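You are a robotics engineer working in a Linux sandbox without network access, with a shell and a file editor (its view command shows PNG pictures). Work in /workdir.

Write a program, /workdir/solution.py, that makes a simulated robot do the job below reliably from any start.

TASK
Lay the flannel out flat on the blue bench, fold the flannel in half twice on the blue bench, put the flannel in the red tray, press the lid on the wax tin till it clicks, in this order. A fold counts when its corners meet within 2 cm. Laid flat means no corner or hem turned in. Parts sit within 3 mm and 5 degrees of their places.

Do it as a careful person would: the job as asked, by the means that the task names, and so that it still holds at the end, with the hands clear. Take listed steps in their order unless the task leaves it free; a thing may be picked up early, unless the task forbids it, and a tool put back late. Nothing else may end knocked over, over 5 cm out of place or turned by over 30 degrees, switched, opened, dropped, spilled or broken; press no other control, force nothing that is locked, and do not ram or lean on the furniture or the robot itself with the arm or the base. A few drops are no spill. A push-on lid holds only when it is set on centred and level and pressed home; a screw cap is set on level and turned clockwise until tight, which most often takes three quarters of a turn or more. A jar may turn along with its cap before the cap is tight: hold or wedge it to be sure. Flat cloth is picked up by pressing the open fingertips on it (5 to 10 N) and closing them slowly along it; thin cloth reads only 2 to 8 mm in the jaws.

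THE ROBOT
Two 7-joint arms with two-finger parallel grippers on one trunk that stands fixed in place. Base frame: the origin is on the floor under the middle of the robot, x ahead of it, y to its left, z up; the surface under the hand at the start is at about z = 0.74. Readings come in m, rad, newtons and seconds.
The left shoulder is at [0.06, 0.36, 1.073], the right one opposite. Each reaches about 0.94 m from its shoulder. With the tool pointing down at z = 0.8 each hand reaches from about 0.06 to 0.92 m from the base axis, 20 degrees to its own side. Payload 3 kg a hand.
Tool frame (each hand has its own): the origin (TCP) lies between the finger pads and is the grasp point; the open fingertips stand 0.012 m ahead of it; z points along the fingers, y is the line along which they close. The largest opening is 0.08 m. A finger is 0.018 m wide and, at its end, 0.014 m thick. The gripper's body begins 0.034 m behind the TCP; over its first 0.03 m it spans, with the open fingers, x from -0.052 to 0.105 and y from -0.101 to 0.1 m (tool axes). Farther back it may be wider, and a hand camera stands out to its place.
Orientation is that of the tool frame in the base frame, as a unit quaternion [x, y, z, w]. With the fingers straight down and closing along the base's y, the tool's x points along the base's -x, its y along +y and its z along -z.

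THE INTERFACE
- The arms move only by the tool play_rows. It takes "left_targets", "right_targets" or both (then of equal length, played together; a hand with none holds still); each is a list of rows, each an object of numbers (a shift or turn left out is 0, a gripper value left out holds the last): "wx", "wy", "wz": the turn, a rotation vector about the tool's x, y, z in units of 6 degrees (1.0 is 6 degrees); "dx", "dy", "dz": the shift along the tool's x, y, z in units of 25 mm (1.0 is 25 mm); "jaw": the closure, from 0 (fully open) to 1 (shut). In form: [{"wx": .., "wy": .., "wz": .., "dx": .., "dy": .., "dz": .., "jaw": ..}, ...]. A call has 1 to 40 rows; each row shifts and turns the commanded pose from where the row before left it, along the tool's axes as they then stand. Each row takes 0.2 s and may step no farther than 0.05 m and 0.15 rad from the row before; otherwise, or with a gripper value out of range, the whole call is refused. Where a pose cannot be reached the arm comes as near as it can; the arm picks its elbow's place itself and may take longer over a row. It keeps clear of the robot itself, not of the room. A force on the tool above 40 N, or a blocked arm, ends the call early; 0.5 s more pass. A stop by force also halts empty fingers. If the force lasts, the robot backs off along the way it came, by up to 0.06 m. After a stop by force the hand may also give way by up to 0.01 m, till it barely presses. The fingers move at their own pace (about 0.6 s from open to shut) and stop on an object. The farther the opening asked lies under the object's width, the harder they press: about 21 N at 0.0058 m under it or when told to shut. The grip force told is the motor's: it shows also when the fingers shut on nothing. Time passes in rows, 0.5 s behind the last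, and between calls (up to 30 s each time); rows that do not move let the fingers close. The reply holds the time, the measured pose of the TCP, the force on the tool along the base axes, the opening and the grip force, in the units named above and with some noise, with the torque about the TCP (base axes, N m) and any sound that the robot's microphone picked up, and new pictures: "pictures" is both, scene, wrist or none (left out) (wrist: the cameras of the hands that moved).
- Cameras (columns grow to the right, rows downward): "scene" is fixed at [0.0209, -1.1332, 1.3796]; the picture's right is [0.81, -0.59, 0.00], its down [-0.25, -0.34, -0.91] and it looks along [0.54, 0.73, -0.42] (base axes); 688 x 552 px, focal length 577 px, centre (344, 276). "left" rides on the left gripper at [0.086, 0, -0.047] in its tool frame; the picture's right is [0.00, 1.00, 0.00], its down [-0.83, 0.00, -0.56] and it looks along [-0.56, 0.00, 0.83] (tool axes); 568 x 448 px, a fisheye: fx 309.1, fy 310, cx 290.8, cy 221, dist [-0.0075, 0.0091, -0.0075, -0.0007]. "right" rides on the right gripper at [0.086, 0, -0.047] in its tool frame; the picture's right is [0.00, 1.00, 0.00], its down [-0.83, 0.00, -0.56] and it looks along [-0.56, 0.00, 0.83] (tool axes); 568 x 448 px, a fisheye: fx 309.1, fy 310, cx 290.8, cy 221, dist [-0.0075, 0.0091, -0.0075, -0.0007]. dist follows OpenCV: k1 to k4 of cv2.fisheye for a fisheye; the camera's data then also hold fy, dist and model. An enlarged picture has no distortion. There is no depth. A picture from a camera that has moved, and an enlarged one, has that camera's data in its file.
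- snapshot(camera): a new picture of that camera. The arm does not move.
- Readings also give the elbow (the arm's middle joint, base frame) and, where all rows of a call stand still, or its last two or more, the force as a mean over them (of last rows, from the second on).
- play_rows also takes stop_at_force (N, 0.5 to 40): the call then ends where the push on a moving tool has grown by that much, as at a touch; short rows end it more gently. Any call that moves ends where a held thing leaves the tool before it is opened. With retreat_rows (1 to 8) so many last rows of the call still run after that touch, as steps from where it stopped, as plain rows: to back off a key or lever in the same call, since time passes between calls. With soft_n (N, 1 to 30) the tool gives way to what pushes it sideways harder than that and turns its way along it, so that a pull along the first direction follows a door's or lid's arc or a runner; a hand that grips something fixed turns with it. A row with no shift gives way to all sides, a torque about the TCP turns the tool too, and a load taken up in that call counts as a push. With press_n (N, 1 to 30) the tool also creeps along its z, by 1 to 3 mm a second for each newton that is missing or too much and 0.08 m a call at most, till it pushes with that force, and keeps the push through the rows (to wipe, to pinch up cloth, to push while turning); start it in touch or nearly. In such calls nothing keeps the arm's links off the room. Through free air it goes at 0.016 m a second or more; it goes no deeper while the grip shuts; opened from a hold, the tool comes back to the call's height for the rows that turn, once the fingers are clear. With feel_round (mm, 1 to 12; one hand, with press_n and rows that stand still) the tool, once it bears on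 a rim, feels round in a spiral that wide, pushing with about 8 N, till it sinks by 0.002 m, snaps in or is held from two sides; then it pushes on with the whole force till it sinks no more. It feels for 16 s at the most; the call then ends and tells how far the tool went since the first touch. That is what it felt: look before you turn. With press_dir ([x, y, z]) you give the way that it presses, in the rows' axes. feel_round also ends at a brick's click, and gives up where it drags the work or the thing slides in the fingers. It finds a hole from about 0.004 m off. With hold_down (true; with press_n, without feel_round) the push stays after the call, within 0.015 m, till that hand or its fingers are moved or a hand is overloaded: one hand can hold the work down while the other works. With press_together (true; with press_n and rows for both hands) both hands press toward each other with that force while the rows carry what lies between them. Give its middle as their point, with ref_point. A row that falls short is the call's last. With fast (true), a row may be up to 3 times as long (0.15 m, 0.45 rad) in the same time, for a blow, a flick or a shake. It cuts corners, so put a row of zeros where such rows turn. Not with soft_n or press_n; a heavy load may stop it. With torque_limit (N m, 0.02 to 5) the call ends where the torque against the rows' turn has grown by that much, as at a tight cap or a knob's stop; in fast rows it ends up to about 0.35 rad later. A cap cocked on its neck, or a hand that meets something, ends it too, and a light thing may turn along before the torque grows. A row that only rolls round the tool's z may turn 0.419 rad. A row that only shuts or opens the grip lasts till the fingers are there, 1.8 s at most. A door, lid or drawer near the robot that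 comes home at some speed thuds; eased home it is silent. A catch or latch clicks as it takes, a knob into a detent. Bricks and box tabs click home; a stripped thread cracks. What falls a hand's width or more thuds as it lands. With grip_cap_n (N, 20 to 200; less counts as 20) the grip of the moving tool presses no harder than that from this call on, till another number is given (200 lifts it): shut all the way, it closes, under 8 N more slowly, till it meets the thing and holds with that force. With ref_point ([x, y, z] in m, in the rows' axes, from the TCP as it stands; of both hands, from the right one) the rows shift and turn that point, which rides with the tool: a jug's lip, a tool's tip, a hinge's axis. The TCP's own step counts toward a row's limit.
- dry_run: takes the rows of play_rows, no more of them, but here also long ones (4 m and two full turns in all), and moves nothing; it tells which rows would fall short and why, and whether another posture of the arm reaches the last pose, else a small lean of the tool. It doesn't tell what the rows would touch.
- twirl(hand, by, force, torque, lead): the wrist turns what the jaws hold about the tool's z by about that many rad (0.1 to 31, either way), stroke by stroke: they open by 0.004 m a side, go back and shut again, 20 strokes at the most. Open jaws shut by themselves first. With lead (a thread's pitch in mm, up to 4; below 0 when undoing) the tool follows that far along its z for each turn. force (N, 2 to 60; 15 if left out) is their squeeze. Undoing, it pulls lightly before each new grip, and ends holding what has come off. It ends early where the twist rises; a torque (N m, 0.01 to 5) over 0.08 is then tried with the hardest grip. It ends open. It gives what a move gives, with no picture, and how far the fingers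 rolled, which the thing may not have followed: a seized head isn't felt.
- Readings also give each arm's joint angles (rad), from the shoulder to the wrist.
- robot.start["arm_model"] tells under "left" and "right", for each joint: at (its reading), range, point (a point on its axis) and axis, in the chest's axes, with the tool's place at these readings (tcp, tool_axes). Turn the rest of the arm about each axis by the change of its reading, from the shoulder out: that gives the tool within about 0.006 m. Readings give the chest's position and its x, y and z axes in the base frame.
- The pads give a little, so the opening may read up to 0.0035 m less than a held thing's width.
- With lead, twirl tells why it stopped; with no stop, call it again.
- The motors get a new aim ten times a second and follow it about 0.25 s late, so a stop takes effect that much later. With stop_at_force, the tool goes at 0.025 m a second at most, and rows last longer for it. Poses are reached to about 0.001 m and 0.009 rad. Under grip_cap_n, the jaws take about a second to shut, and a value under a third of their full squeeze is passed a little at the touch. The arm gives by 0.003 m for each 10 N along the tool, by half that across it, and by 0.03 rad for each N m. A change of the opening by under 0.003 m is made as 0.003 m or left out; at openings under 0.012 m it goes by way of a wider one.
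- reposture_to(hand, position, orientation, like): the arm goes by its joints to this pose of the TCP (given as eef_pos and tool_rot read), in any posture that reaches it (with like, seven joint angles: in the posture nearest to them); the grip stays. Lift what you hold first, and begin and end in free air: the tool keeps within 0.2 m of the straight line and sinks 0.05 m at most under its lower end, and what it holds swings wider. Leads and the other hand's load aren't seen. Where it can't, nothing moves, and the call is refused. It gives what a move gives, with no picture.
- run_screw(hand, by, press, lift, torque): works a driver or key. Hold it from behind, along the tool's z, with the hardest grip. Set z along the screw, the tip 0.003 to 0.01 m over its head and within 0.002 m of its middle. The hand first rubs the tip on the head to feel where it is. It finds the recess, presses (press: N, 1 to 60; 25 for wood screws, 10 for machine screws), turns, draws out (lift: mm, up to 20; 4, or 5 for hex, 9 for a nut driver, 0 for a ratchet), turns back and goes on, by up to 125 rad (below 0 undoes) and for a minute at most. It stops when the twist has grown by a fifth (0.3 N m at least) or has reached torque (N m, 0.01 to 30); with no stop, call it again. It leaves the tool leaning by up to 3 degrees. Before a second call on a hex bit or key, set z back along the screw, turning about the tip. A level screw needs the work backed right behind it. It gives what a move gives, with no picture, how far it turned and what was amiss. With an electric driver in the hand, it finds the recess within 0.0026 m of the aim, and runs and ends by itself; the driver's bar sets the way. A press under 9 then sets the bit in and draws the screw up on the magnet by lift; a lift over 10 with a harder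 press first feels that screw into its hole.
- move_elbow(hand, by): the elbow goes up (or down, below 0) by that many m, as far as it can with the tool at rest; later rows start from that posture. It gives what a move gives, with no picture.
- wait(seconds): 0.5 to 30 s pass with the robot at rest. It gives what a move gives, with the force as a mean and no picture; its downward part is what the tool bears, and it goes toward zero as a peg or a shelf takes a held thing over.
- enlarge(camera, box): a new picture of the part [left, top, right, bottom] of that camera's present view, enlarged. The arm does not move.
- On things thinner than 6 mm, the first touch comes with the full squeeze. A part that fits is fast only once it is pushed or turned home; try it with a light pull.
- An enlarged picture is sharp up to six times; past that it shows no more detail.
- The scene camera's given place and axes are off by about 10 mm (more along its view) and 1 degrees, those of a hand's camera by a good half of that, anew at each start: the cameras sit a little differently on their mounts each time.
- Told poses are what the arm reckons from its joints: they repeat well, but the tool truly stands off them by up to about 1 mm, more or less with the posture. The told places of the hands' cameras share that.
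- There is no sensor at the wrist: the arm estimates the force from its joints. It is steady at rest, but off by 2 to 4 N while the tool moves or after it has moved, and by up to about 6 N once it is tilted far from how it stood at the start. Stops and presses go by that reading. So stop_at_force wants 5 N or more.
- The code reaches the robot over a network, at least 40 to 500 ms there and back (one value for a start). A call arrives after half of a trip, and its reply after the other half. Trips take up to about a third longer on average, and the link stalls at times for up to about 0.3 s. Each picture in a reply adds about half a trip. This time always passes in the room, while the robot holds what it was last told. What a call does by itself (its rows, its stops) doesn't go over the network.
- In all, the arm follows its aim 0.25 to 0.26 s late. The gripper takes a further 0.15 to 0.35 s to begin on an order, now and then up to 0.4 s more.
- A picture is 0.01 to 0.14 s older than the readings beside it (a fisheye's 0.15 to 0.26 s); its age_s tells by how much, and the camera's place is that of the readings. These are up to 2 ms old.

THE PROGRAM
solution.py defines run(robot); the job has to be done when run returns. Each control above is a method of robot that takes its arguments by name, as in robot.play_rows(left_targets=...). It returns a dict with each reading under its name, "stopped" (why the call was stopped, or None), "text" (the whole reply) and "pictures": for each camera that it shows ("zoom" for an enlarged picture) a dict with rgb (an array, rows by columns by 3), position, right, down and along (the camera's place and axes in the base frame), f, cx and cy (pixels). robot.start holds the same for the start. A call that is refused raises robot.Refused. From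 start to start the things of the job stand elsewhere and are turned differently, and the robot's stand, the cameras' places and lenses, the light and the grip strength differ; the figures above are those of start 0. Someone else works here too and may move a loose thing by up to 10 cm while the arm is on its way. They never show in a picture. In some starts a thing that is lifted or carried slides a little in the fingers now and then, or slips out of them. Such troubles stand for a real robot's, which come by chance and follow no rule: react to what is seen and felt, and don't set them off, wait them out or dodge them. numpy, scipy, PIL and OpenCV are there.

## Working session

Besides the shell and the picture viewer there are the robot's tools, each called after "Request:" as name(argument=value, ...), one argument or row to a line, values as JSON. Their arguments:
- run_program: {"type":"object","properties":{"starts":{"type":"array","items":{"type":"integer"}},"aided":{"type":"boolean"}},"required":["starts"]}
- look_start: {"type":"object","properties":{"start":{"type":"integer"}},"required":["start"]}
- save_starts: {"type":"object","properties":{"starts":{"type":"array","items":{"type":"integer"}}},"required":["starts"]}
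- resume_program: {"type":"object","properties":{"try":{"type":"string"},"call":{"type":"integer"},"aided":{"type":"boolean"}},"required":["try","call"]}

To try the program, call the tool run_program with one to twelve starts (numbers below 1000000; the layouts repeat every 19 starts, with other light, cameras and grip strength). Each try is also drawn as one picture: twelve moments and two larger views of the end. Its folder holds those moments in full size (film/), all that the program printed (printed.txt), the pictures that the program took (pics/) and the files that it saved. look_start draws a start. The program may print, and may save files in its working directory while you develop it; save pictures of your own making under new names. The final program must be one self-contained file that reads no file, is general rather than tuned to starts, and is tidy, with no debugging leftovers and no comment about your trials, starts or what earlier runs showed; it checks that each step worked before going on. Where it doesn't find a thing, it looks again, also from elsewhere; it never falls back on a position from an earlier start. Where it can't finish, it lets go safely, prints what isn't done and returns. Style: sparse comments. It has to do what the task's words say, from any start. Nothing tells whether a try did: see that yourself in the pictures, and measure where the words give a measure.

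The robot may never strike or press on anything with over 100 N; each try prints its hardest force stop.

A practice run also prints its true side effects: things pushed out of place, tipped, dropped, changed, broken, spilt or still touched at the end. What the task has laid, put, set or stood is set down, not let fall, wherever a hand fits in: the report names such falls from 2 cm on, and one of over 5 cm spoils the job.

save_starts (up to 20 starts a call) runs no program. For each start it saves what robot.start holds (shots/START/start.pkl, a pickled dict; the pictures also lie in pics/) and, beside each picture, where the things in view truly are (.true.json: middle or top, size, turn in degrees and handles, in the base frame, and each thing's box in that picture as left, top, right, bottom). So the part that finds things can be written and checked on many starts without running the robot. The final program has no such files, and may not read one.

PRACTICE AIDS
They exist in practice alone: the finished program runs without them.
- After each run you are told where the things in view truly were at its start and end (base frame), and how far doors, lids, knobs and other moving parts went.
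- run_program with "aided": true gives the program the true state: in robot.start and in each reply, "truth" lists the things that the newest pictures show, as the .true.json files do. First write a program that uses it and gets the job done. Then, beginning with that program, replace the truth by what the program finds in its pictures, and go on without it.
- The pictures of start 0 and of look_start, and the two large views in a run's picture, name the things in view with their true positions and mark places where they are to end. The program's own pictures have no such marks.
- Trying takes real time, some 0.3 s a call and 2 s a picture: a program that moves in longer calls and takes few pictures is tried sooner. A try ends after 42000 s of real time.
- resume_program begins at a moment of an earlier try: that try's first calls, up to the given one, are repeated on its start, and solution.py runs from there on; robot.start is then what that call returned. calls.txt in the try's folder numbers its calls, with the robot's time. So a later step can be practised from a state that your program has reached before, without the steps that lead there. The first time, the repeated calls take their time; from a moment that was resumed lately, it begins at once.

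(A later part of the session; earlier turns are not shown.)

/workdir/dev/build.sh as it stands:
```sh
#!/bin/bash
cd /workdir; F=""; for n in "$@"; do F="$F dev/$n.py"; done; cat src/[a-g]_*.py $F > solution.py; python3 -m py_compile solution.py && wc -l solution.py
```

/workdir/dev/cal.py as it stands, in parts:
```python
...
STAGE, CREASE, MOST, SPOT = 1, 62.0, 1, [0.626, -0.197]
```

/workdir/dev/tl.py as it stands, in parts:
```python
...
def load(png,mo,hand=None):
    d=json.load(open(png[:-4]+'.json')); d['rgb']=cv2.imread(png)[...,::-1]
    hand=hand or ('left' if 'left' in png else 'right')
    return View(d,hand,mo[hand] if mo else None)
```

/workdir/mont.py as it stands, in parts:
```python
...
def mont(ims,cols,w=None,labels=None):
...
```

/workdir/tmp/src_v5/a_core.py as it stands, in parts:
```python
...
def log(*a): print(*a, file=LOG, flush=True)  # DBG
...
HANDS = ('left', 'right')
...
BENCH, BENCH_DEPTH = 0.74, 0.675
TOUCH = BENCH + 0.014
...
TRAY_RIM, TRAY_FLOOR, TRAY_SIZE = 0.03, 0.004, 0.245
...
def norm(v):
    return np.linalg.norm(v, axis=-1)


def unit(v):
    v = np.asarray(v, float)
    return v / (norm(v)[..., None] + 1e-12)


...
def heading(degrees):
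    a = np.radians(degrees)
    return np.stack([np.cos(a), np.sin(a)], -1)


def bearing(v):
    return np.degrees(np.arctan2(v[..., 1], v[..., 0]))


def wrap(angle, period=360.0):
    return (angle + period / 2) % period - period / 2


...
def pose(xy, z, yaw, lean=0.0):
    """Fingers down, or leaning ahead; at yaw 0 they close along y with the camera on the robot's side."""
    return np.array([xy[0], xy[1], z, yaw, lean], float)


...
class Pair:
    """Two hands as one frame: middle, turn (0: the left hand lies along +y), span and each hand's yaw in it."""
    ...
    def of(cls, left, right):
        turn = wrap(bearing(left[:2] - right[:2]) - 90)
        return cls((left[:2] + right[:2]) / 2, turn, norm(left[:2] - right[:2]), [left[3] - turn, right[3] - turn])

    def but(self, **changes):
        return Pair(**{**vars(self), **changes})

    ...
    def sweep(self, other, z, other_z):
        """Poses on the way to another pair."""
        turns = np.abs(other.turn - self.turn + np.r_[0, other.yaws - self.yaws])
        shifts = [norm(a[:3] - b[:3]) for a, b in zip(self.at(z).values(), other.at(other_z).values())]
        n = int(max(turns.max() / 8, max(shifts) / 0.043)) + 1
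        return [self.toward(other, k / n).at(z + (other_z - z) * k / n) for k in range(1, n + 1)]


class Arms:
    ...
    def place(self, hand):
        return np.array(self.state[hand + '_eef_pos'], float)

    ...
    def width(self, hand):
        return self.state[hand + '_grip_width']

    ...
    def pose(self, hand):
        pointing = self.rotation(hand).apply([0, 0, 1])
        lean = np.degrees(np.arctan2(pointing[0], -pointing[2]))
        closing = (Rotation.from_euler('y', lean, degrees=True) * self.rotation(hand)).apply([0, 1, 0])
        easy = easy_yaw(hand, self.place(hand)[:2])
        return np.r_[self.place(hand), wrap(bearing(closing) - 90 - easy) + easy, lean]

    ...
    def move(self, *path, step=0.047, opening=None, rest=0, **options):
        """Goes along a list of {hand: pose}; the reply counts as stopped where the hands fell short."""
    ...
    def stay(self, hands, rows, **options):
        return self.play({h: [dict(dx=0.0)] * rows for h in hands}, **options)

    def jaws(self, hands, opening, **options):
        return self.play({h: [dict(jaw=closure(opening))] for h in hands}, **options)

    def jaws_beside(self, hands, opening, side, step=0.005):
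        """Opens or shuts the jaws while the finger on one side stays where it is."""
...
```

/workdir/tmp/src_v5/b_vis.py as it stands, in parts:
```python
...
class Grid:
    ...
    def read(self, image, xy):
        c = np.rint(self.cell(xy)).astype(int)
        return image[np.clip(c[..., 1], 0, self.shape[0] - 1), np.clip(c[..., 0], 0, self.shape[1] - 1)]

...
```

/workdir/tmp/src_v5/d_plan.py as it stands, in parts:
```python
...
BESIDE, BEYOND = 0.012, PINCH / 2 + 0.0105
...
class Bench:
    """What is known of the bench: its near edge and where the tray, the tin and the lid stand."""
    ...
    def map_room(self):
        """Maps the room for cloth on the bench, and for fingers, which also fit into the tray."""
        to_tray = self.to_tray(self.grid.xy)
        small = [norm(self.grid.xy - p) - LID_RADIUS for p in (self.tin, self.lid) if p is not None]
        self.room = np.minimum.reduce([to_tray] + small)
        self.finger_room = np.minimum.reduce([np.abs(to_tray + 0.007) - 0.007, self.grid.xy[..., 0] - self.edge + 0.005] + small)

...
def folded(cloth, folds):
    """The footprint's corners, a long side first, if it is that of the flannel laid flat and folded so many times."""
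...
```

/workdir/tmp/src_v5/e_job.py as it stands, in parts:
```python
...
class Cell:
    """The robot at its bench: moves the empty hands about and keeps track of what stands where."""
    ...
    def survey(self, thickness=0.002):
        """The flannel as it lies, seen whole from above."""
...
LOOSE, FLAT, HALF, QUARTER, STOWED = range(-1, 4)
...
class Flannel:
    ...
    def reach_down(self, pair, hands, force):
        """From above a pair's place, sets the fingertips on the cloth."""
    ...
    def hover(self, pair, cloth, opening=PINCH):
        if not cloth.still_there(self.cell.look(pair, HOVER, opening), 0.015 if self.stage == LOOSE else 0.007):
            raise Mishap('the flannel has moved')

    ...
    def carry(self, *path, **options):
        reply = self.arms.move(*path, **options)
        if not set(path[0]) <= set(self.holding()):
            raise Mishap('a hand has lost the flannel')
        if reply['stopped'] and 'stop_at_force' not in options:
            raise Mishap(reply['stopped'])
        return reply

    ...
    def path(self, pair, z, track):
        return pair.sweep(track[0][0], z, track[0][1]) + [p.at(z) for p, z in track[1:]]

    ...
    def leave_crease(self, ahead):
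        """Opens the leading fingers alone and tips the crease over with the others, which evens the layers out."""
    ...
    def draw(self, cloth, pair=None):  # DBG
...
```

View /workdir/tmp/m.png

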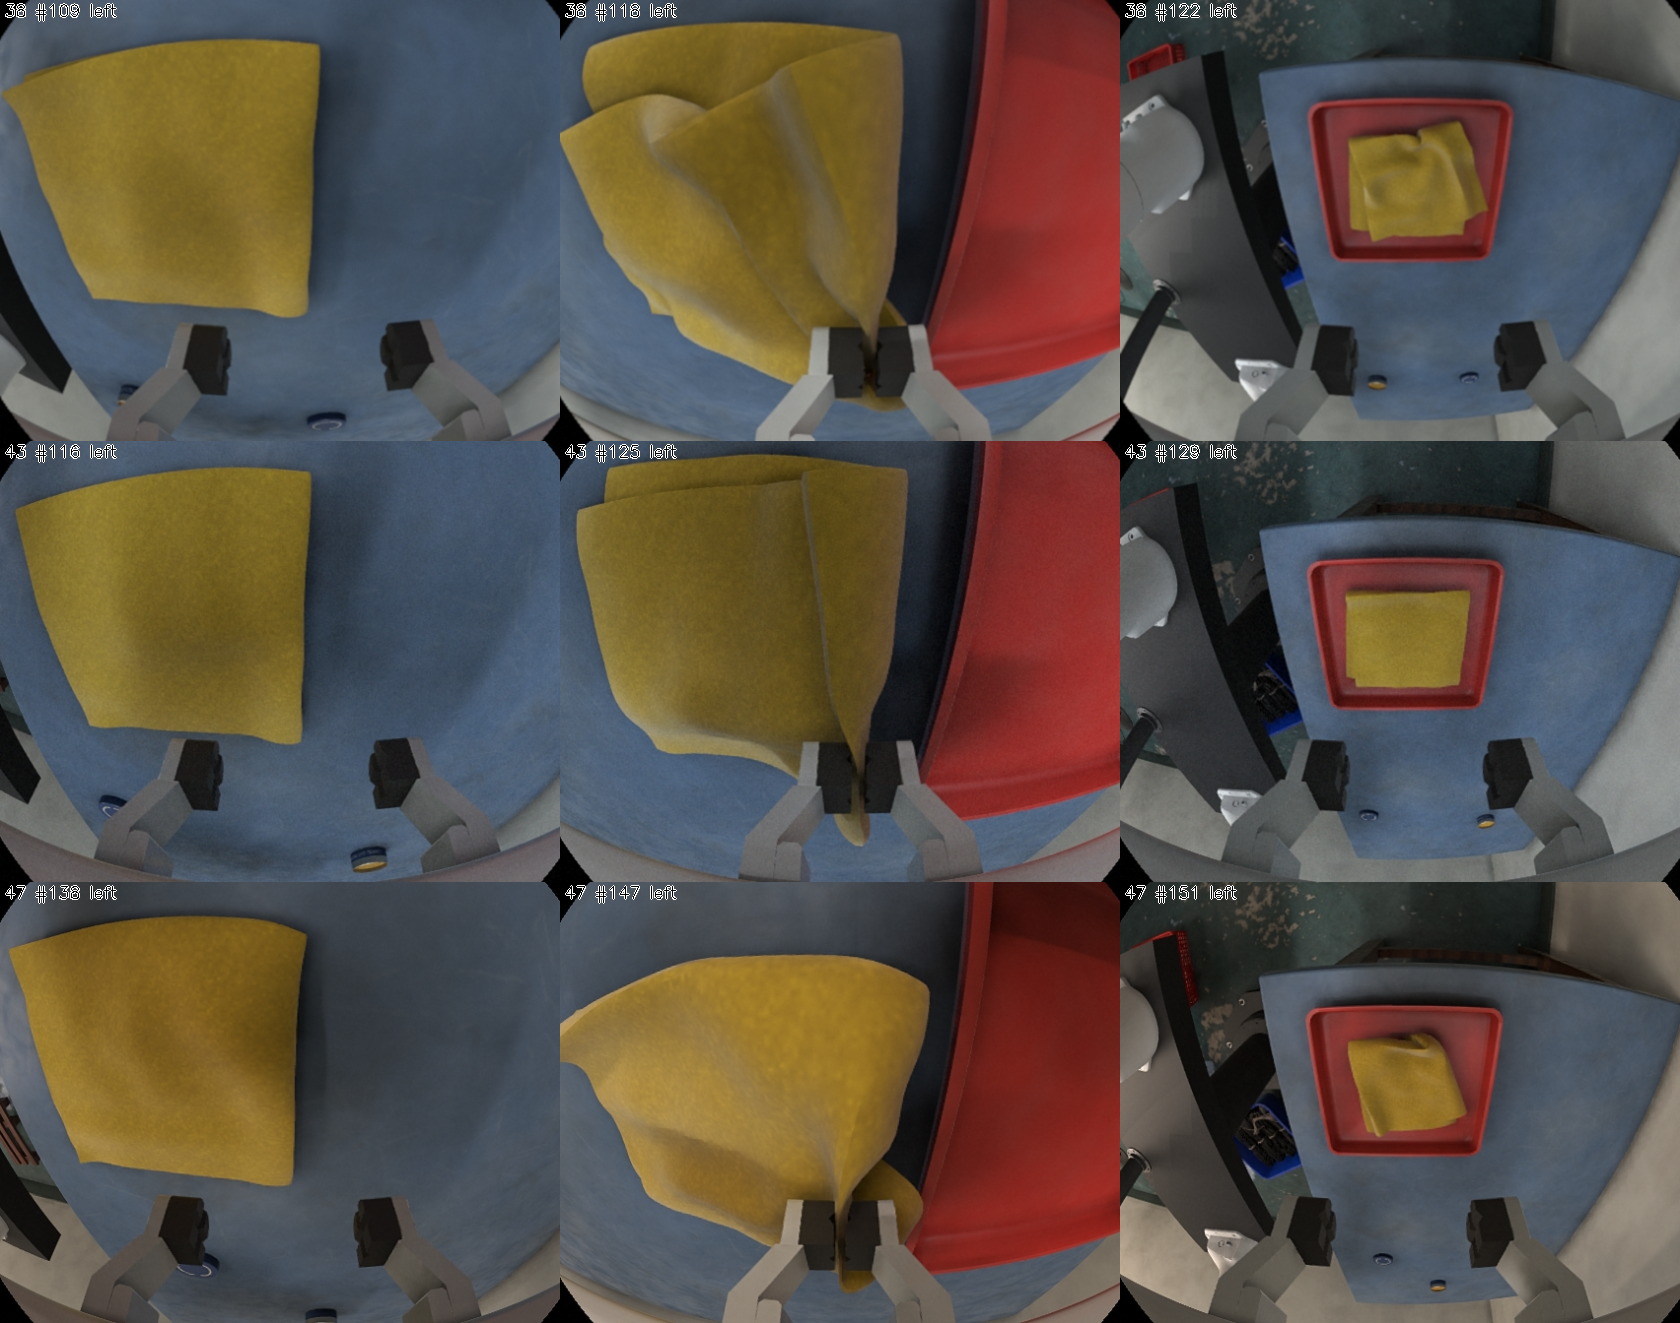

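```bash
cd /workdir; cat > dev/mk.py <<'E'
"""dev/mk.py RUN@CALL ...: adds resume moments (at STAGE lines) to dev/states.pkl and writes dev/cal.py."""
import sys,re,pickle,os,numpy as np
H=lambda a:np.array([np.cos(np.radians(a)),np.sin(np.radians(a))])
P='/workdir/dev/states.pkl'; S=pickle.load(open(P,'rb')) if os.path.exists(P) else {}
for arg in sys.argv[1:]:
    d,call=arg.split('@'); call=int(call); crease=0; one=None; c=None
    for l in open(f'/workdir/runs/{d}/log.txt'):
        if l.startswith('HOLD fold'):
            n=[float(x) for x in re.findall(r'-?\d+\.?\d*(?:e-?\d+)?',l)]; end,turn=np.array(n[4:6]),n[6]
        if 'TRUE' in l: mid=np.array(eval(re.search(r'\[\[.*\]\]',l).group(0)))[:,:2].mean(0)
        if l.startswith('#') and ' t=' in l: t=float(re.search(r' t=([\d.]+)',l).group(1))
        if l.startswith('SHAPE'): c=np.array(eval(re.search(r'\[\[.*\]\]',l).group(0))).mean(0)
        if l.startswith('STAGE') and int(l.split()[3])==call:
            stage=int(l.split()[1])
            if stage>0: crease=turn if (end-mid)@H(turn)>0 else turn+180
            break
    else: raise SystemExit('no such STAGE '+arg)
    cal=pickle.load(open(f'/workdir/runs/{d}/cal.pkl','rb'))
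    S[arg]=dict(t=t,cal=cal,stage=stage,crease=crease,spot=c)
    print(arg,t,stage,crease,c,'edge',cal[2])
pickle.dump(S,open(P,'wb'))
open('/workdir/dev/cal.py','w').write('STATES = pickle.loads(%r)\n'%pickle.dumps(S)+'''

def setup(robot):
    name, s = min(STATES.items(), key=lambda kv: abs(kv[1]['t'] - robot.start['t']))
    print('state', name, s['t'], robot.start['t'])
    cell = Cell(robot)
    cell.mounts, _, edge, tray, tin, lid = s['cal']
    cell.bench = b = Bench(edge)
    b.tray, b.tin, b.lid = tray, tin, lid
    b.map_room()
    cell.spot = np.array(s['spot'])
    f = Flannel(cell)
    f.stage, f.crease, f.one_layer, f.name = s['stage'], heading(s['crease']), 0.0024, name
    return cell, f, cell.arms


def snap(arms, label, frame=None):
    """Corners in the frame of the hands: u ahead, v toward the left hand, from the right hand."""
    arms.stay(HANDS, 1, pictures='wrist')
    c = np.array(arms.truth['flannel']['own_corners'])
    frame = frame or arms.pair()
    d = (c[:, :2] - frame.at(0)['right'][:2]) @ heading(np.array([frame.turn, frame.turn + 90])).T
    print('%-6s' % label, 'w %.1f %.1f' % tuple(arms.width(h) * 1e3 for h in HANDS), 'z %.0f %.0f' % tuple((arms.place(h)[2] - TOUCH) * 1e3 for h in HANDS),
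          'gap %.1f' % (norm(c[:, None] - c).max() * 1e3), 'u', (d[:, 0] * 1e3).round(), 'v', (d[:, 1] * 1e3).round(), 'z', ((c[:, 2] - BENCH) * 1e3).round())
''')
E
python3 dev/mk.py 025_start32@58 035_start52@106 035_start44@98 035_start42@165 035_start40@193 035_start47@110 035_start43@87 035_start38@81 035_start55@139 035_start56@112 035_start38@107 035_start43@114 035_start47@136
cat > dev/s1.py <<'E'
def take2(cell, f, arms, inside=0.003, opening=0.046, force=5, beside=BESIDE):
    cloth = cell.survey(0.008)
    corners = folded(cloth, 2)
    sides = np.roll(corners, -1, 0) - corners
    k = np.argmax(heading(bearing(sides) - 90) @ f.crease)
    inward, along = heading(bearing(sides[k]) + 90), unit(sides[k])
    spots = [corners[k] + along * beside + inward * inside, corners[k] + sides[k] - along * beside + inward * inside]
    pair = Pair.of(*sorted((pose(s, TOUCH, bearing(inward) - 90) for s in spots), key=lambda p: -p[1]))
    pair.yaws = wrap(pair.yaws + [70, -70], 180) - [70, -70]
    f.hover(pair, cloth, opening); snap(arms, 'before', pair)
    f.reach_down(pair, HANDS, force); snap(arms, 'down', pair)
    arms.jaws_beside(HANDS, 0.022, inward, 0.004); snap(arms, 'half', pair)
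    arms.jaws_beside(HANDS, 0, inward, 0.004)
    arms.jaws(HANDS, 0, grip_cap_n=20); snap(arms, 'shut', pair)
    pair = arms.pair()
    at = lambda d, z: pair.but(middle=pair.middle + d * inward).at(TOUCH + z)
    f.carry(at(0.003, 0.03), at(0.03, 0.09), at(0.08, 0.14), at(0.1, 0.19), step=0.03)
    return arms.pair()


def lay_tray(cell, f, arms, pair, reach=0.168):
    tray, turn = cell.bench.tray
    ahead = heading(turn)
    rim = pair.but(middle=tray - TRAY_SIZE / 2 * ahead, turn=turn)
    at = lambda d, z: rim.but(middle=rim.middle + d * ahead).at(TOUCH + z)
    f.carry(*pair.sweep(rim.but(middle=rim.middle - 0.035 * ahead), TOUCH + 0.19, TOUCH + 0.19), rest=2); snap(arms, 'hang', rim)
    f.carry(at(-0.035, 0.15), at(0, 0.14), at(0.04, 0.105), at(0.08, 0.06), step=0.02); snap(arms, 'rim', rim)
    f.carry(at(0.12, 0.04), at(0.15, 0.022), at(reach, 0.017), step=0.02); snap(arms, 'laid', rim)
    f.leave_crease(ahead)
    cell.spot = tray
    cloth = cell.survey(0.012); f.stage = STOWED; f.draw(cloth); print('accepted', folded(cloth, 2) is not None); snap(arms, 'end', rim)
    print([l[:100] for l in open('log.txt') if l.startswith('SHAPE')][-1])
E
cat > dev/v2.py <<'E'
def run(robot):
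    cell, f, arms = setup(robot)
    lay_tray(cell, f, arms, take2(cell, f, arms))
E
dev/build.sh cal s1 v2
```

```text
025_start32@58 135.8 1 62.0 [ 0.6265 -0.1975] edge 0.406
035_start52@106 232.7 1 70.0 [ 0.63525 -0.1305 ] edge 0.406
035_start44@98 241.3 1 70.0 [ 0.58875 -0.0815 ] edge 0.358
035_start42@165 351.0 1 70.0 [ 0.4955 -0.0845] edge 0.262
035_start40@193 402.2 1 70.0 [ 0.55175 -0.08175] edge 0.308
035_start47@110 232.2 1 70.0 [ 0.58575 -0.08125] edge 0.358
035_start43@87 217.5 1 70.0 [ 0.54575 -0.08075] edge 0.31
035_start38@81 175.4 1 70.0 [ 0.49525 -0.03125] edge 0.258
035_start55@139 304.1 1 70.0 [ 0.493 -0.032] edge 0.26
035_start56@112 240.0 1 70.0 [ 0.50975 -0.02775] edge 0.258
035_start38@107 226.1 2 6.0 [ 0.4175  -0.01225] edge 0.258
035_start43@114 281.2 2 6.0 [ 0.46825 -0.0785 ] edge 0.31
035_start47@136 278.4 2 0.0 [ 0.50225 -0.094  ] edge 0.358
1690 solution.py
```

Request:
resume_program(
  try="035_start38",
  call=107,
  aided=true,
)

```text
start 38: the program ran to its end; ended at 271 s after 25 calls; force stops 0; side effects: none; picture: runs/036_start38/film.png
truly, at the start (base frame, m): flannel middle [0.463, -0.04, 0.761], its own corners [[0.476, -0.032, 0.741], [0.558, -0.106, 0.741], [0.484, -0.158, 0.741], [0.381, 0.052, 0.742]], 31% lying open; blue bench top [0.598, -0.15, 0.74], turned -90.0 degrees; red tray top [0.45, 0.28, 0.744], turned -90.0 degrees; wax tin middle [0.358, -0.33, 0.753], turned -133.0 degrees; wax tin lid middle [0.617, -0.331, 0.746], turned -179.0 degrees; red tray middle [0.45, 0.28, 0.755], turned -90.0 degrees
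truly, at the end (base frame, m): flannel middle [0.431, 0.277, 0.747], its own corners [[0.365, 0.183, 0.745], [0.355, 0.2, 0.745], [0.347, 0.2, 0.747], [0.347, 0.208, 0.754]], 28% lying open; blue bench top [0.598, -0.15, 0.74], turned -90.0 degrees; red tray top [0.45, 0.28, 0.744], turned -90.0 degrees; wax tin middle [0.358, -0.33, 0.753], turned -133.0 degrees; wax tin lid middle [0.617, -0.331, 0.746], turned -179.0 degrees; red tray middle [0.45, 0.28, 0.755], turned -90.0 degrees
state 035_start38@107 226.1 226.1
before w 45.1 45.1 z 86 86 gap 11.8 u [-163. -158. -165. -164.] v [-12.  -6. -12.  -7.] z [10.  1.  2.  9.]
down   w 45.1 45.1 z 2 3 gap 11.8 u [-163. -158. -165. -165.] v [-12.  -6. -12.  -6.] z [10.  1.  2.  8.]
half   w 21.8 20.7 z 2 3 gap 10.8 u [-159. -155. -161. -161.] v [-14.  -8. -13.  -7.] z [9. 1. 2. 8.]
shut   w 4.2 5.5 z 2 5 gap 38.1 u [-138. -159. -165. -165.] v [-33.  -9. -14.  -8.] z [ 2.  1.  2. 10.]
hang   w 4.2 5.3 z 191 190 gap 38.3 u [-41. -32. -33. -40.] v [-32.  -7. -12.  -3.] z [62. 40. 34. 37.]
rim    w 4.2 5.3 z 60 61 gap 30.8 u [-35. -33. -43. -47.] v [-32.  -7. -14.  -5.] z [9. 4. 1. 2.]
laid   w 4.2 5.3 z 17 17 gap 32.3 u [35. 27. 18. 18.] v [-33. -14. -15.  -7.] z [ 5.  5.  7. 14.]
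accepted False
end    w 44.9 44.9 z 326 325 gap 32.1 u [37. 27. 19. 19.] v [-31. -14. -14.  -6.] z [ 5.  5.  7. 14.]
SHAPE 2 off [0.008  0.0071 0.0068 0.003 ] stray 0.0126 blunt 0.0152 skew 0.0072 area 0.270 [[0.347,
```

Request:
resume_program(
  try="035_start43",
  call=114,
  aided=true,
)

```text
start 43: the program ran to its end; ended at 343 s after 26 calls; force stops 0; side effects: none; picture: runs/037_start43/film.png
truly, at the start (base frame, m): flannel middle [0.495, -0.135, 0.761], its own corners [[0.512, -0.131, 0.741], [0.562, -0.225, 0.741], [0.474, -0.222, 0.741], [0.453, -0.002, 0.741]], 30% lying open; blue bench top [0.648, -0.2, 0.74], turned -90.0 degrees; red tray top [0.5, 0.23, 0.744], turned -90.0 degrees; wax tin middle [0.737, -0.397, 0.753], turned -123.0 degrees; wax tin lid middle [0.394, -0.346, 0.746], turned -158.0 degrees; red tray middle [0.5, 0.23, 0.755], turned -90.0 degrees
truly, at the end (base frame, m): flannel middle [0.481, 0.229, 0.747], its own corners [[0.401, 0.149, 0.752], [0.406, 0.151, 0.746], [0.399, 0.151, 0.748], [0.397, 0.153, 0.75]], 27% lying open; blue bench top [0.648, -0.2, 0.74], turned -90.0 degrees; red tray top [0.5, 0.23, 0.744], turned -90.0 degrees; wax tin middle [0.737, -0.397, 0.753], turned -123.0 degrees; wax tin lid middle [0.394, -0.346, 0.746], turned -158.0 degrees; red tray middle [0.5, 0.23, 0.755], turned -90.0 degrees
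state 035_start43@114 281.2 281.2
before w 44.8 44.9 z 86 86 gap 11.4 u [-163. -155. -160. -164.] v [-11.  -9. -12.  -8.] z [9. 2. 4. 6.]
down   w 44.9 44.9 z 1 3 gap 10.5 u [-162. -155. -160. -164.] v [-12.  -9. -12.  -8.] z [8. 2. 4. 6.]
half   w 21.3 20.6 z 2 3 gap 10.8 u [-159. -152. -158. -162.] v [-12.  -8. -11.  -7.] z [9. 2. 4. 6.]
shut   w 4.1 6.4 z 2 3 gap 11.2 u [-164. -159. -165. -169.] v [-12.  -8. -10.  -6.] z [9. 2. 4. 7.]
hang   w 4.1 5.6 z 190 192 gap 24.5 u [-44. -21. -29. -38.] v [-11.  -6.  -8.  -4.] z [41. 42. 37. 37.]
rim    w 4.1 5.6 z 59 60 gap 29.0 u [-50. -23. -35. -41.] v [-12.  -5.  -7.  -3.] z [4. 1. 3. 1.]
laid   w 4.1 5.7 z 17 18 gap 12.2 u [17. 27. 21. 17.] v [-11. -10. -10.  -8.] z [12.  5.  7.  8.]
accepted True
end    w 45.2 44.7 z 326 326 gap 10.0 u [24. 29. 22. 20.] v [-11.  -9.  -9.  -7.] z [12.  6.  8. 10.]
SHAPE 2 off [ 0.0055 -0.      0.0021 -0.002 ] stray 0.0025 blunt 0.0033 skew 0.0004 area 0.257 [[0.3
```

```bash
cd /workdir; cat > dev/pq.py <<'E'
"""dev/pq.py RUNS a b: wrist pictures a..b of several runs, a row per run and hand."""
import sys,glob,os,cv2
sys.path.insert(0,'/workdir'); from mont import mont
idx=[int(x) for x in sys.argv[2].split(',')]; ims=[];lab=[]
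for r in sys.argv[1].split(','):
    d=sorted(glob.glob(f'/workdir/runs/{r}*'))[0]
    ns=sorted({os.path.basename(f)[:3] for f in glob.glob(d+'/pics/*t.png')})
    for h in os.environ.get('H','left,right').split(','):
        for i in idx:
            im=cv2.imread(f'{d}/pics/{ns[i]}_{h}.png'); ims.append(im[int(os.environ.get('T',100)):]); lab.append(f'{r} {i} {h}')
cv2.imwrite('/workdir/tmp/m.png',mont(ims,len(idx),int(os.environ.get('W',1700//len(idx))),lab))
E
ls runs/036_start38/pics | grep left.png | tr '\n' ' '; python3 dev/pq.py 036,037 4,5,6,7
```

```text
136_left.png 137_left.png 138_left.png 139_left.png 144_left.png 146_left.png 149_left.png 153_left.png 155_left.png 157_left.png 162_left.png 164_left.png 
```

View /workdir/tmp/m.png

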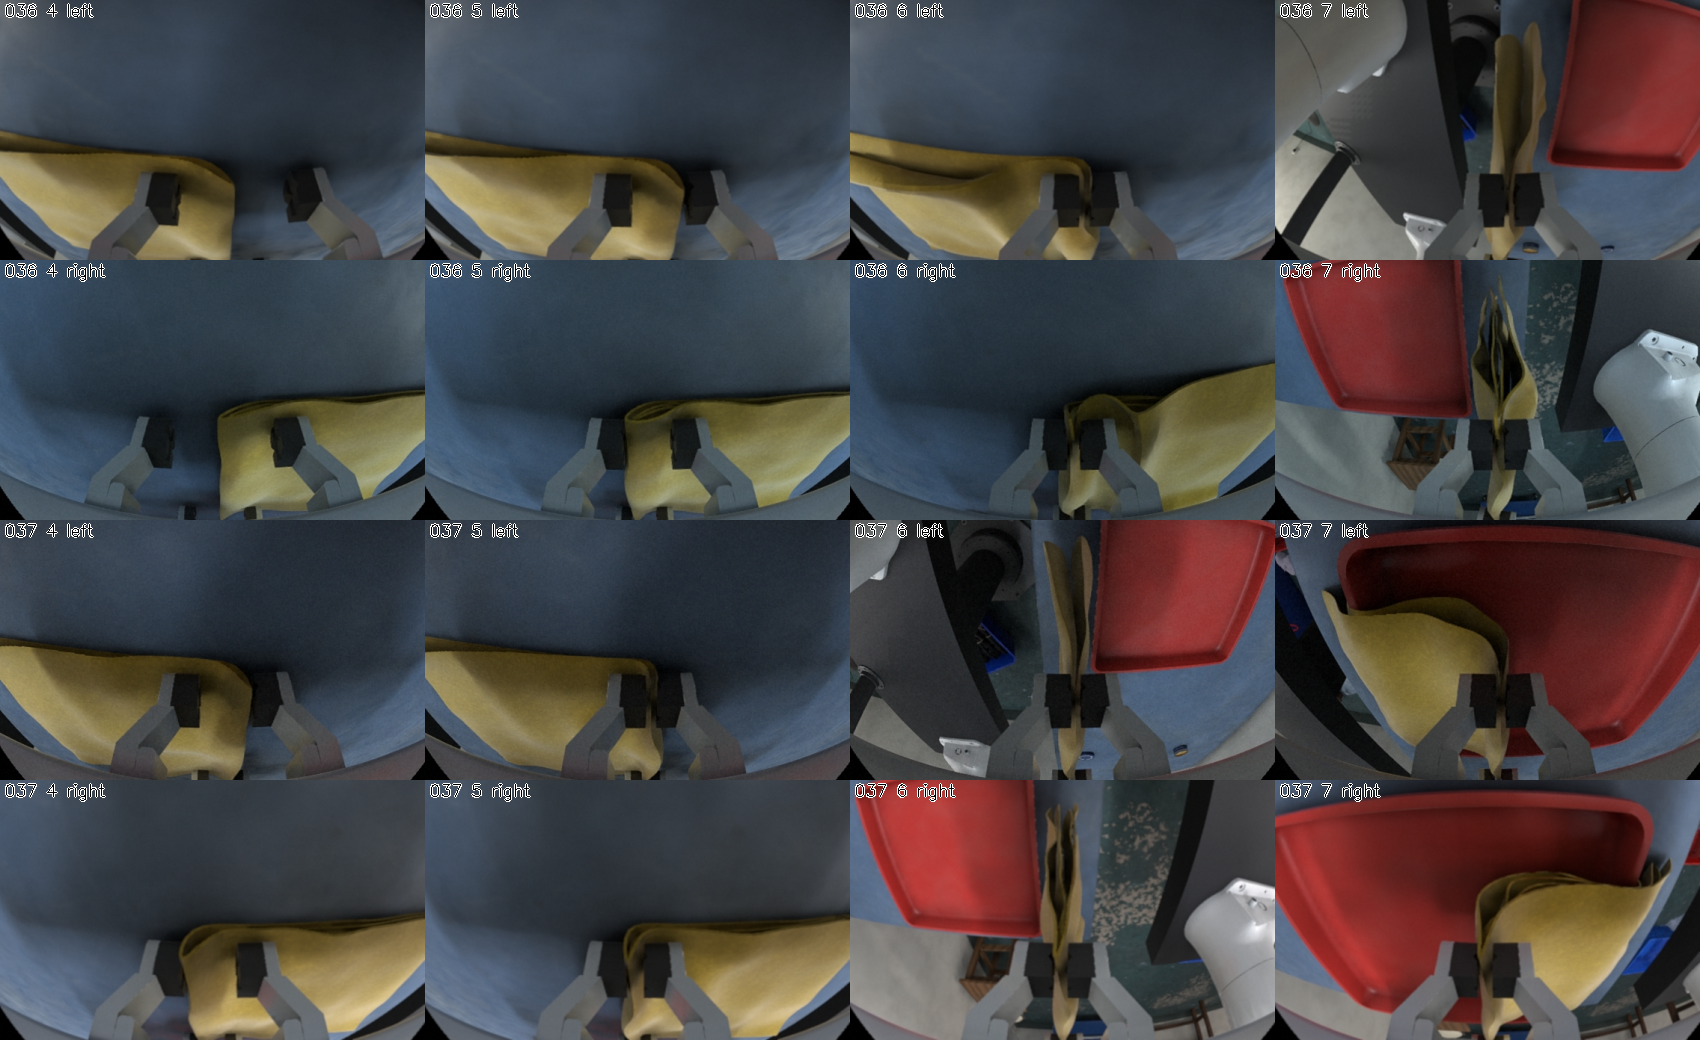

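```bash
cd /workdir; python3 - <<'E'
s=open('dev/s1.py').read()
s=s.replace("def take2(cell, f, arms, inside=0.003, opening=0.046, force=5, beside=BESIDE):","def take2(cell, f, arms, inside=0.008, opening=0.046, force=5, beside=BESIDE, part=0.018, rise=0.005):")
s=s.replace("""    arms.jaws_beside(HANDS, 0.022, inward, 0.004); snap(arms, 'half', pair)
""","""    arms.jaws_beside(HANDS, part, inward, 0.004); snap(arms, 'half', pair)
    arms.move({h: arms.pose(h) + [0, 0, rise, 0, 0] for h in HANDS}); snap(arms, 'up', pair)
""")
open('dev/s1.py','w').write(s)
E
dev/build.sh cal s1 v2
```

```text
1691 solution.py
```

Request:
resume_program(
  try="035_start38",
  call=107,
  aided=true,
)

```text
start 38: the program ran to its end; ended at 276 s after 28 calls; force stops 0; side effects: none; picture: runs/038_start38/film.png
truly, at the start (base frame, m): flannel middle [0.463, -0.04, 0.761], its own corners [[0.476, -0.032, 0.741], [0.558, -0.106, 0.741], [0.484, -0.158, 0.741], [0.381, 0.052, 0.742]], 31% lying open; blue bench top [0.598, -0.15, 0.74], turned -90.0 degrees; red tray top [0.45, 0.28, 0.744], turned -90.0 degrees; wax tin middle [0.358, -0.33, 0.753], turned -133.0 degrees; wax tin lid middle [0.617, -0.331, 0.746], turned -179.0 degrees; red tray middle [0.45, 0.28, 0.755], turned -90.0 degrees
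truly, at the end (base frame, m): flannel middle [0.434, 0.274, 0.747], its own corners [[0.376, 0.173, 0.745], [0.358, 0.198, 0.745], [0.35, 0.197, 0.747], [0.351, 0.205, 0.754]], 28% lying open; blue bench top [0.598, -0.15, 0.74], turned -90.0 degrees; red tray top [0.45, 0.28, 0.744], turned -90.0 degrees; wax tin middle [0.358, -0.33, 0.753], turned -133.0 degrees; wax tin lid middle [0.617, -0.331, 0.746], turned -179.0 degrees; red tray middle [0.45, 0.28, 0.755], turned -90.0 degrees
state 035_start38@107 226.1 226.1
before w 45.1 45.1 z 86 85 gap 11.8 u [-157. -153. -159. -159.] v [-12.  -6. -11.  -6.] z [10.  1.  2.  9.]
down   w 45.1 45.1 z 2 3 gap 11.8 u [-157. -153. -159. -159.] v [-12.  -6. -11.  -6.] z [10.  1.  2.  9.]
half   w 16.7 17.2 z 2 3 gap 11.0 u [-155. -150. -157. -156.] v [-14.  -7. -12.  -7.] z [9. 1. 2. 8.]
up     w 16.5 16.5 z 5 6 gap 11.0 u [-157. -152. -157. -159.] v [-13.  -7. -12.  -8.] z [9. 1. 2. 8.]
shut   w 4.2 5.3 z 5 7 gap 44.3 u [-137. -158. -164. -164.] v [-42.  -9. -14.  -8.] z [ 1.  1.  2. 10.]
hang   w 4.0 5.3 z 190 191 gap 42.2 u [-34. -35. -35. -42.] v [-40.  -6. -17.  -9.] z [67. 42. 38. 41.]
rim    w 4.0 5.3 z 60 61 gap 36.5 u [-26. -30. -44. -47.] v [-41.  -8. -17. -12.] z [8. 4. 1. 5.]
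laid   w 4.0 5.3 z 16 17 gap 43.7 u [46. 27. 19. 20.] v [-45. -17. -19. -11.] z [ 5.  5.  7. 14.]
accepted False
end    w 45.1 44.7 z 327 326 gap 41.6 u [48. 30. 22. 23.] v [-42. -17. -18. -10.] z [ 5.  5.  7. 14.]
SHAPE 2 off [0.0061 0.0039 0.0077 0.003 ] stray 0.0161 blunt 0.0179 skew 0.0051 area 0.267 [[0.351,
```

```bash
cd /workdir; python3 dev/pq.py 038 4,5,6,7,8
```

```text
(no output)
```

View /workdir/tmp/m.png

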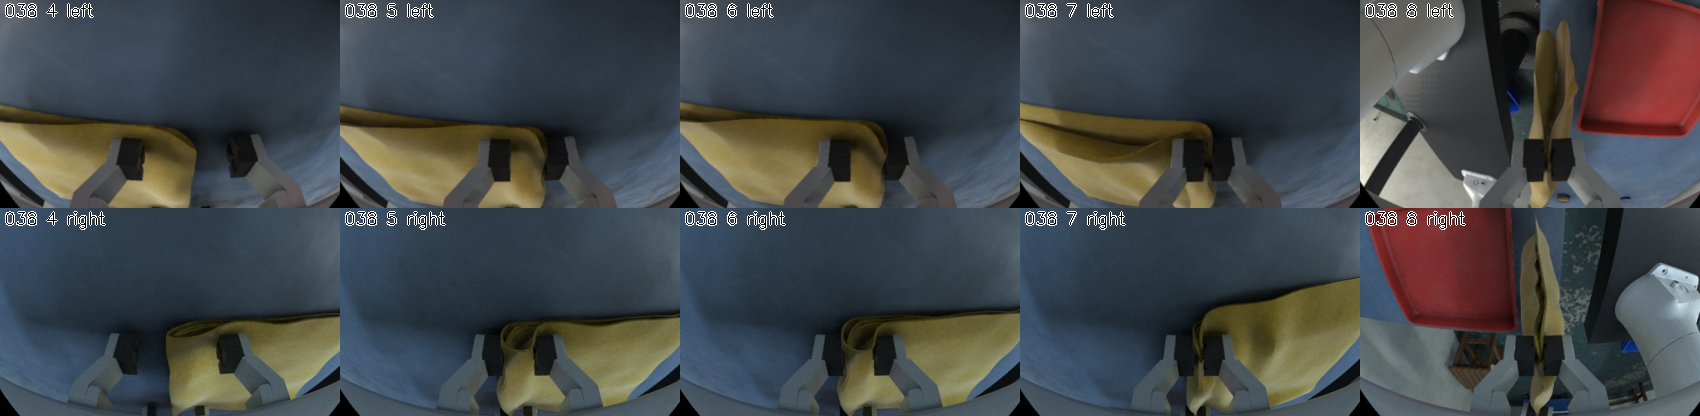

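```bash
cd /workdir; ls runs | tail -3; H=right T=150 W=800 python3 dev/pq.py 038,036 6,7; grep -n "play_rows" runs/038_start38/log.txt | sed -n 8,20p | cut -c1-230
```

```text
036_start38
037_start43
038_start38
14:#8 play_rows t=237.0 real=8.2 stop=None l:[  0.4776   0.0676   0.7559 -77.3378  -0.1432] F[-0.9, 0.9, 4.6] w0.0451 g0.1 r:[  0.5077  -0.0656   0.757  102.8235  -0.0895] F[-2.8, -2.7, 4.2] w0.0451 g0.1 [-0.   0.6  0.6  2.3 -0.8 
16:#9 play_rows t=239.3 real=17.1 stop=None l:[  0.4653   0.0644   0.7561 -77.4982   0.1964] F[1.4, 0.9, 5.1] w0.0167 g0.5 r:[  0.4955  -0.0684   0.757  102.7514   0.3042] F[1.6, -1.1, 4.2] w0.0172 g2.4
17:#10 play_rows t=240.1 real=6.3 stop=None l:[  0.4653   0.0644   0.7561 -77.4982   0.1964] F[1.4, 1.0, 5.0] w0.0167 g0.5 r:[  0.4955  -0.0684   0.7569 102.7514   0.3042] F[1.4, -1.1, 4.4] w0.0172 g1.8 [-0.   0.6  0.5  2.3 -0.8  
19:#11 play_rows t=241.0 real=5.4 stop=None l:[  0.4643   0.0647   0.759  -77.4988   0.1434] F[-0.1, 0.3, -0.6] w0.0165 g0.3 r:[  0.4941  -0.0684   0.76   102.8238   0.1972] F[0.1, -1.0, 0.0] w0.0165 g0.0
20:#12 play_rows t=241.8 real=6.8 stop=None l:[  0.4644   0.0647   0.759  -77.4988   0.1434] F[-0.2, 0.5, -0.6] w0.0165 g0.6 r:[  0.4943  -0.0683   0.7601 102.8238   0.1972] F[0.0, -1.0, 0.0] w0.0165 g0.4 [-0.   0.6  0.6  2.3 -0.8
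22:#13 play_rows t=245.2 real=25.0 stop=None l:[  0.4586   0.0633   0.7594 -77.4988   0.1434] F[0.1, 0.1, -0.1] w0.0051 g8.0 r:[  0.4887  -0.0695   0.7607 102.913   -0.0714] F[-0.9, -0.9, 2.3] w0.0046 g44.4
23:#14 play_rows t=246.7 real=19.9 stop=None l:[  0.4587   0.0628   0.7594 -77.6589  -0.3571] F[-0.4, 0.8, 0.1] w0.0042 g21.5 r:[  0.4886  -0.0702   0.7608 102.913   -0.1611] F[-1.3, -0.5, 2.7] w0.0053 g22.8
24:#15 play_rows t=247.5 real=12.2 stop=None l:[  0.4587   0.063    0.7593 -77.6589  -0.3571] F[-0.5, 0.7, 0.2] w0.0042 g21.1 r:[  0.4886  -0.0702   0.7608 102.913   -0.1611] F[-1.4, -0.5, 2.7] w0.0053 g22.3 [-0.   0.6  0.6  2.3 -
26:#16 play_rows t=250.6 real=33.2 stop=None l:[  0.3603   0.0404   0.9432 -77.2481   0.3222] F[0.6, -0.8, -0.2] w0.004 g21.7 r:[  0.39    -0.0905   0.9431 102.9132   0.1261] F[1.3, -1.6, -0.4] w0.0053 g21.6
27:#17 play_rows t=255.6 real=55.5 stop=None l:[  0.2928   0.3501   0.9442 -90.0253 -11.9375] F[0.6, -0.3, -0.4] w0.004 g21.0 r:[ 0.2934  0.2151  0.9452 90.0813 -0.0813] F[-0.2, -0.7, 1.8] w0.0053 g21.1
28:#18 play_rows t=256.4 real=8.9 stop=None l:[  0.2929   0.35     0.9441 -89.9364 -12.0094] F[0.8, -0.4, -0.2] w0.004 g21.6 r:[ 0.2934  0.215   0.9454 90.0813 -0.0813] F[-0.1, -0.6, 1.8] w0.0053 g21.9 [ 0.9 -1.2 -1.   3.  -0.8  1
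30:#19 play_rows t=259.9 real=39.3 stop=None l:[  0.4082   0.3475   0.8145 -90.6483   0.0009] F[-0.5, 1.3, -0.6] w0.004 g20.5 r:[ 0.4082  0.2143  0.815  90.162  -0.0809] F[-1.4, 1.3, -0.2] w0.0053 g21.9
31:#20 play_rows t=260.7 real=8.0 stop=None l:[  0.4081   0.3479   0.8144 -90.6483   0.0009] F[-0.4, 1.3, -1.0] w0.004 g21.1 r:[ 0.4081  0.2142  0.8146 90.1619 -0.1619] F[-0.9, 1.3, -0.5] w0.0053 g21.3 [ 1.7 -0.3 -1.9  2.8 -1.   0
```

View /workdir/tmp/m.png

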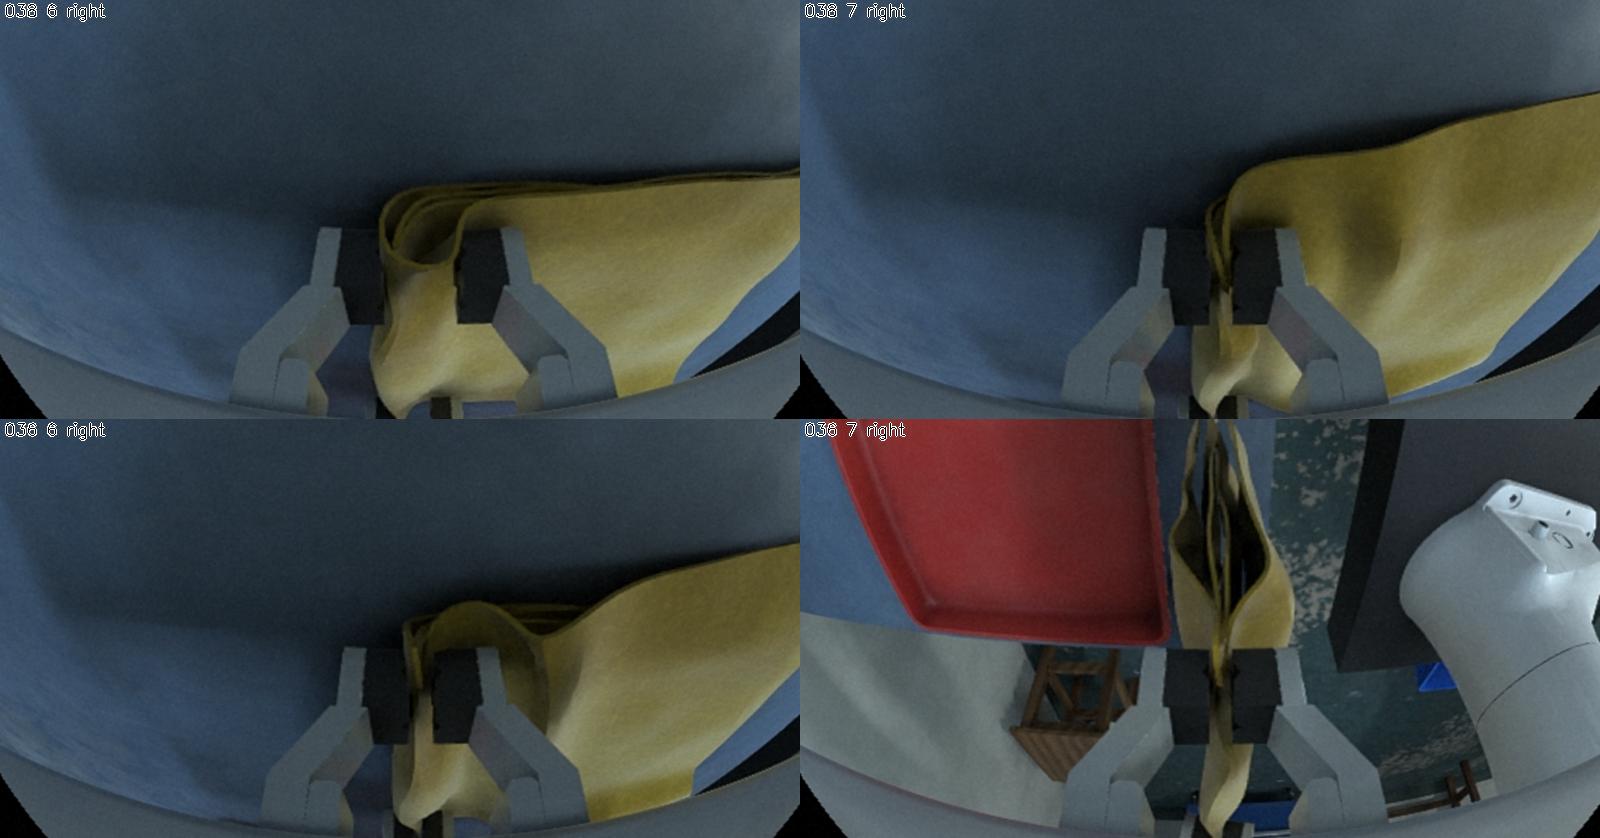

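```bash
cd /workdir; python3 - <<'E'
s=open('dev/s1.py').read()
s=s.replace("""    arms.jaws_beside(HANDS, 0, inward, 0.004)
    arms.jaws(HANDS, 0, grip_cap_n=20); snap(arms, 'shut', pair)
""","""    for o in (0.0125, 0.009, 0.0055):
        arms.jaws(HANDS, o); snap(arms, 'o%.1f' % (o * 1e3), pair); print([arms.state[h + '_gripper_force'] for h in HANDS])
    arms.jaws(HANDS, 0, grip_cap_n=20); snap(arms, 'shut', pair)
""").replace("; snap(arms, 'down', pair)","").replace("; snap(arms, 'half', pair)","")
open('dev/s1.py','w').write(s)
E
cat > dev/v2.py <<'E'
def run(robot):
    cell, f, arms = setup(robot)
    pair = take2(cell, f, arms); snap(arms, 'hang')
E
dev/build.sh cal s1 v2
```

```text
1692 solution.py
```

Request:
resume_program(
  try="035_start38",
  call=107,
  aided=true,
)

```text
start 38: the program ran to its end; ended at 255 s after 19 calls; force stops 0; side effects: bf flannel is still touched; picture: runs/039_start38/film.png
truly, at the start (base frame, m): flannel middle [0.463, -0.04, 0.761], its own corners [[0.476, -0.032, 0.741], [0.558, -0.106, 0.741], [0.484, -0.158, 0.741], [0.381, 0.052, 0.742]], 31% lying open; blue bench top [0.598, -0.15, 0.74], turned -90.0 degrees; red tray top [0.45, 0.28, 0.744], turned -90.0 degrees; wax tin middle [0.358, -0.33, 0.753], turned -133.0 degrees; wax tin lid middle [0.617, -0.331, 0.746], turned -179.0 degrees; red tray middle [0.45, 0.28, 0.755], turned -90.0 degrees
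truly, at the end (base frame, m): flannel middle [0.383, -0.027, 0.86], its own corners [[0.406, -0.122, 0.806], [0.407, -0.094, 0.779], [0.408, -0.099, 0.775], [0.399, -0.093, 0.778]], 7% lying open; blue bench top [0.598, -0.15, 0.74], turned -90.0 degrees; red tray top [0.45, 0.28, 0.744], turned -90.0 degrees; wax tin middle [0.358, -0.33, 0.753], turned -133.0 degrees; wax tin lid middle [0.617, -0.331, 0.746], turned -179.0 degrees; red tray middle [0.45, 0.28, 0.755], turned -90.0 degrees
state 035_start38@107 226.1 226.1
before w 45.1 45.1 z 86 85 gap 11.8 u [-157. -153. -159. -159.] v [-12.  -6. -11.  -6.] z [10.  1.  2.  9.]
up     w 16.3 16.5 z 5 6 gap 11.0 u [-157. -153. -159. -159.] v [-12.  -6. -11.  -6.] z [9. 1. 2. 8.]
o12.5  w 10.3 12.1 z 5 7 gap 18.5 u [-149. -154. -159. -160.] v [-21.  -6. -11.  -6.] z [ 8.  1.  2. 10.]
[0.3, 7.3]
o9.0   w 8.8 10.8 z 6 6 gap 19.8 u [-150. -154. -160. -160.] v [-23.  -6. -12.  -6.] z [8. 1. 2. 9.]
[0.3, 11.2]
o5.5   w 5.1 6.6 z 5 7 gap 23.9 u [-147. -154. -160. -161.] v [-26.  -7. -12.  -7.] z [4. 1. 2. 9.]
[10.2, 17.8]
shut   w 4.4 5.3 z 6 8 gap 25.3 u [-147. -154. -160. -161.] v [-28.  -7. -12.  -7.] z [4. 1. 2. 9.]
hang   w 4.4 5.3 z 190 189 gap 40.4 u [-11.  -4.  -5. -12.] v [-33.  -6. -11.  -3.] z [65. 40. 35. 38.]
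```

```bash
cd /workdir; T=150 python3 dev/pq.py 039 4,5,6,7,8
```

```text
(no output)
```

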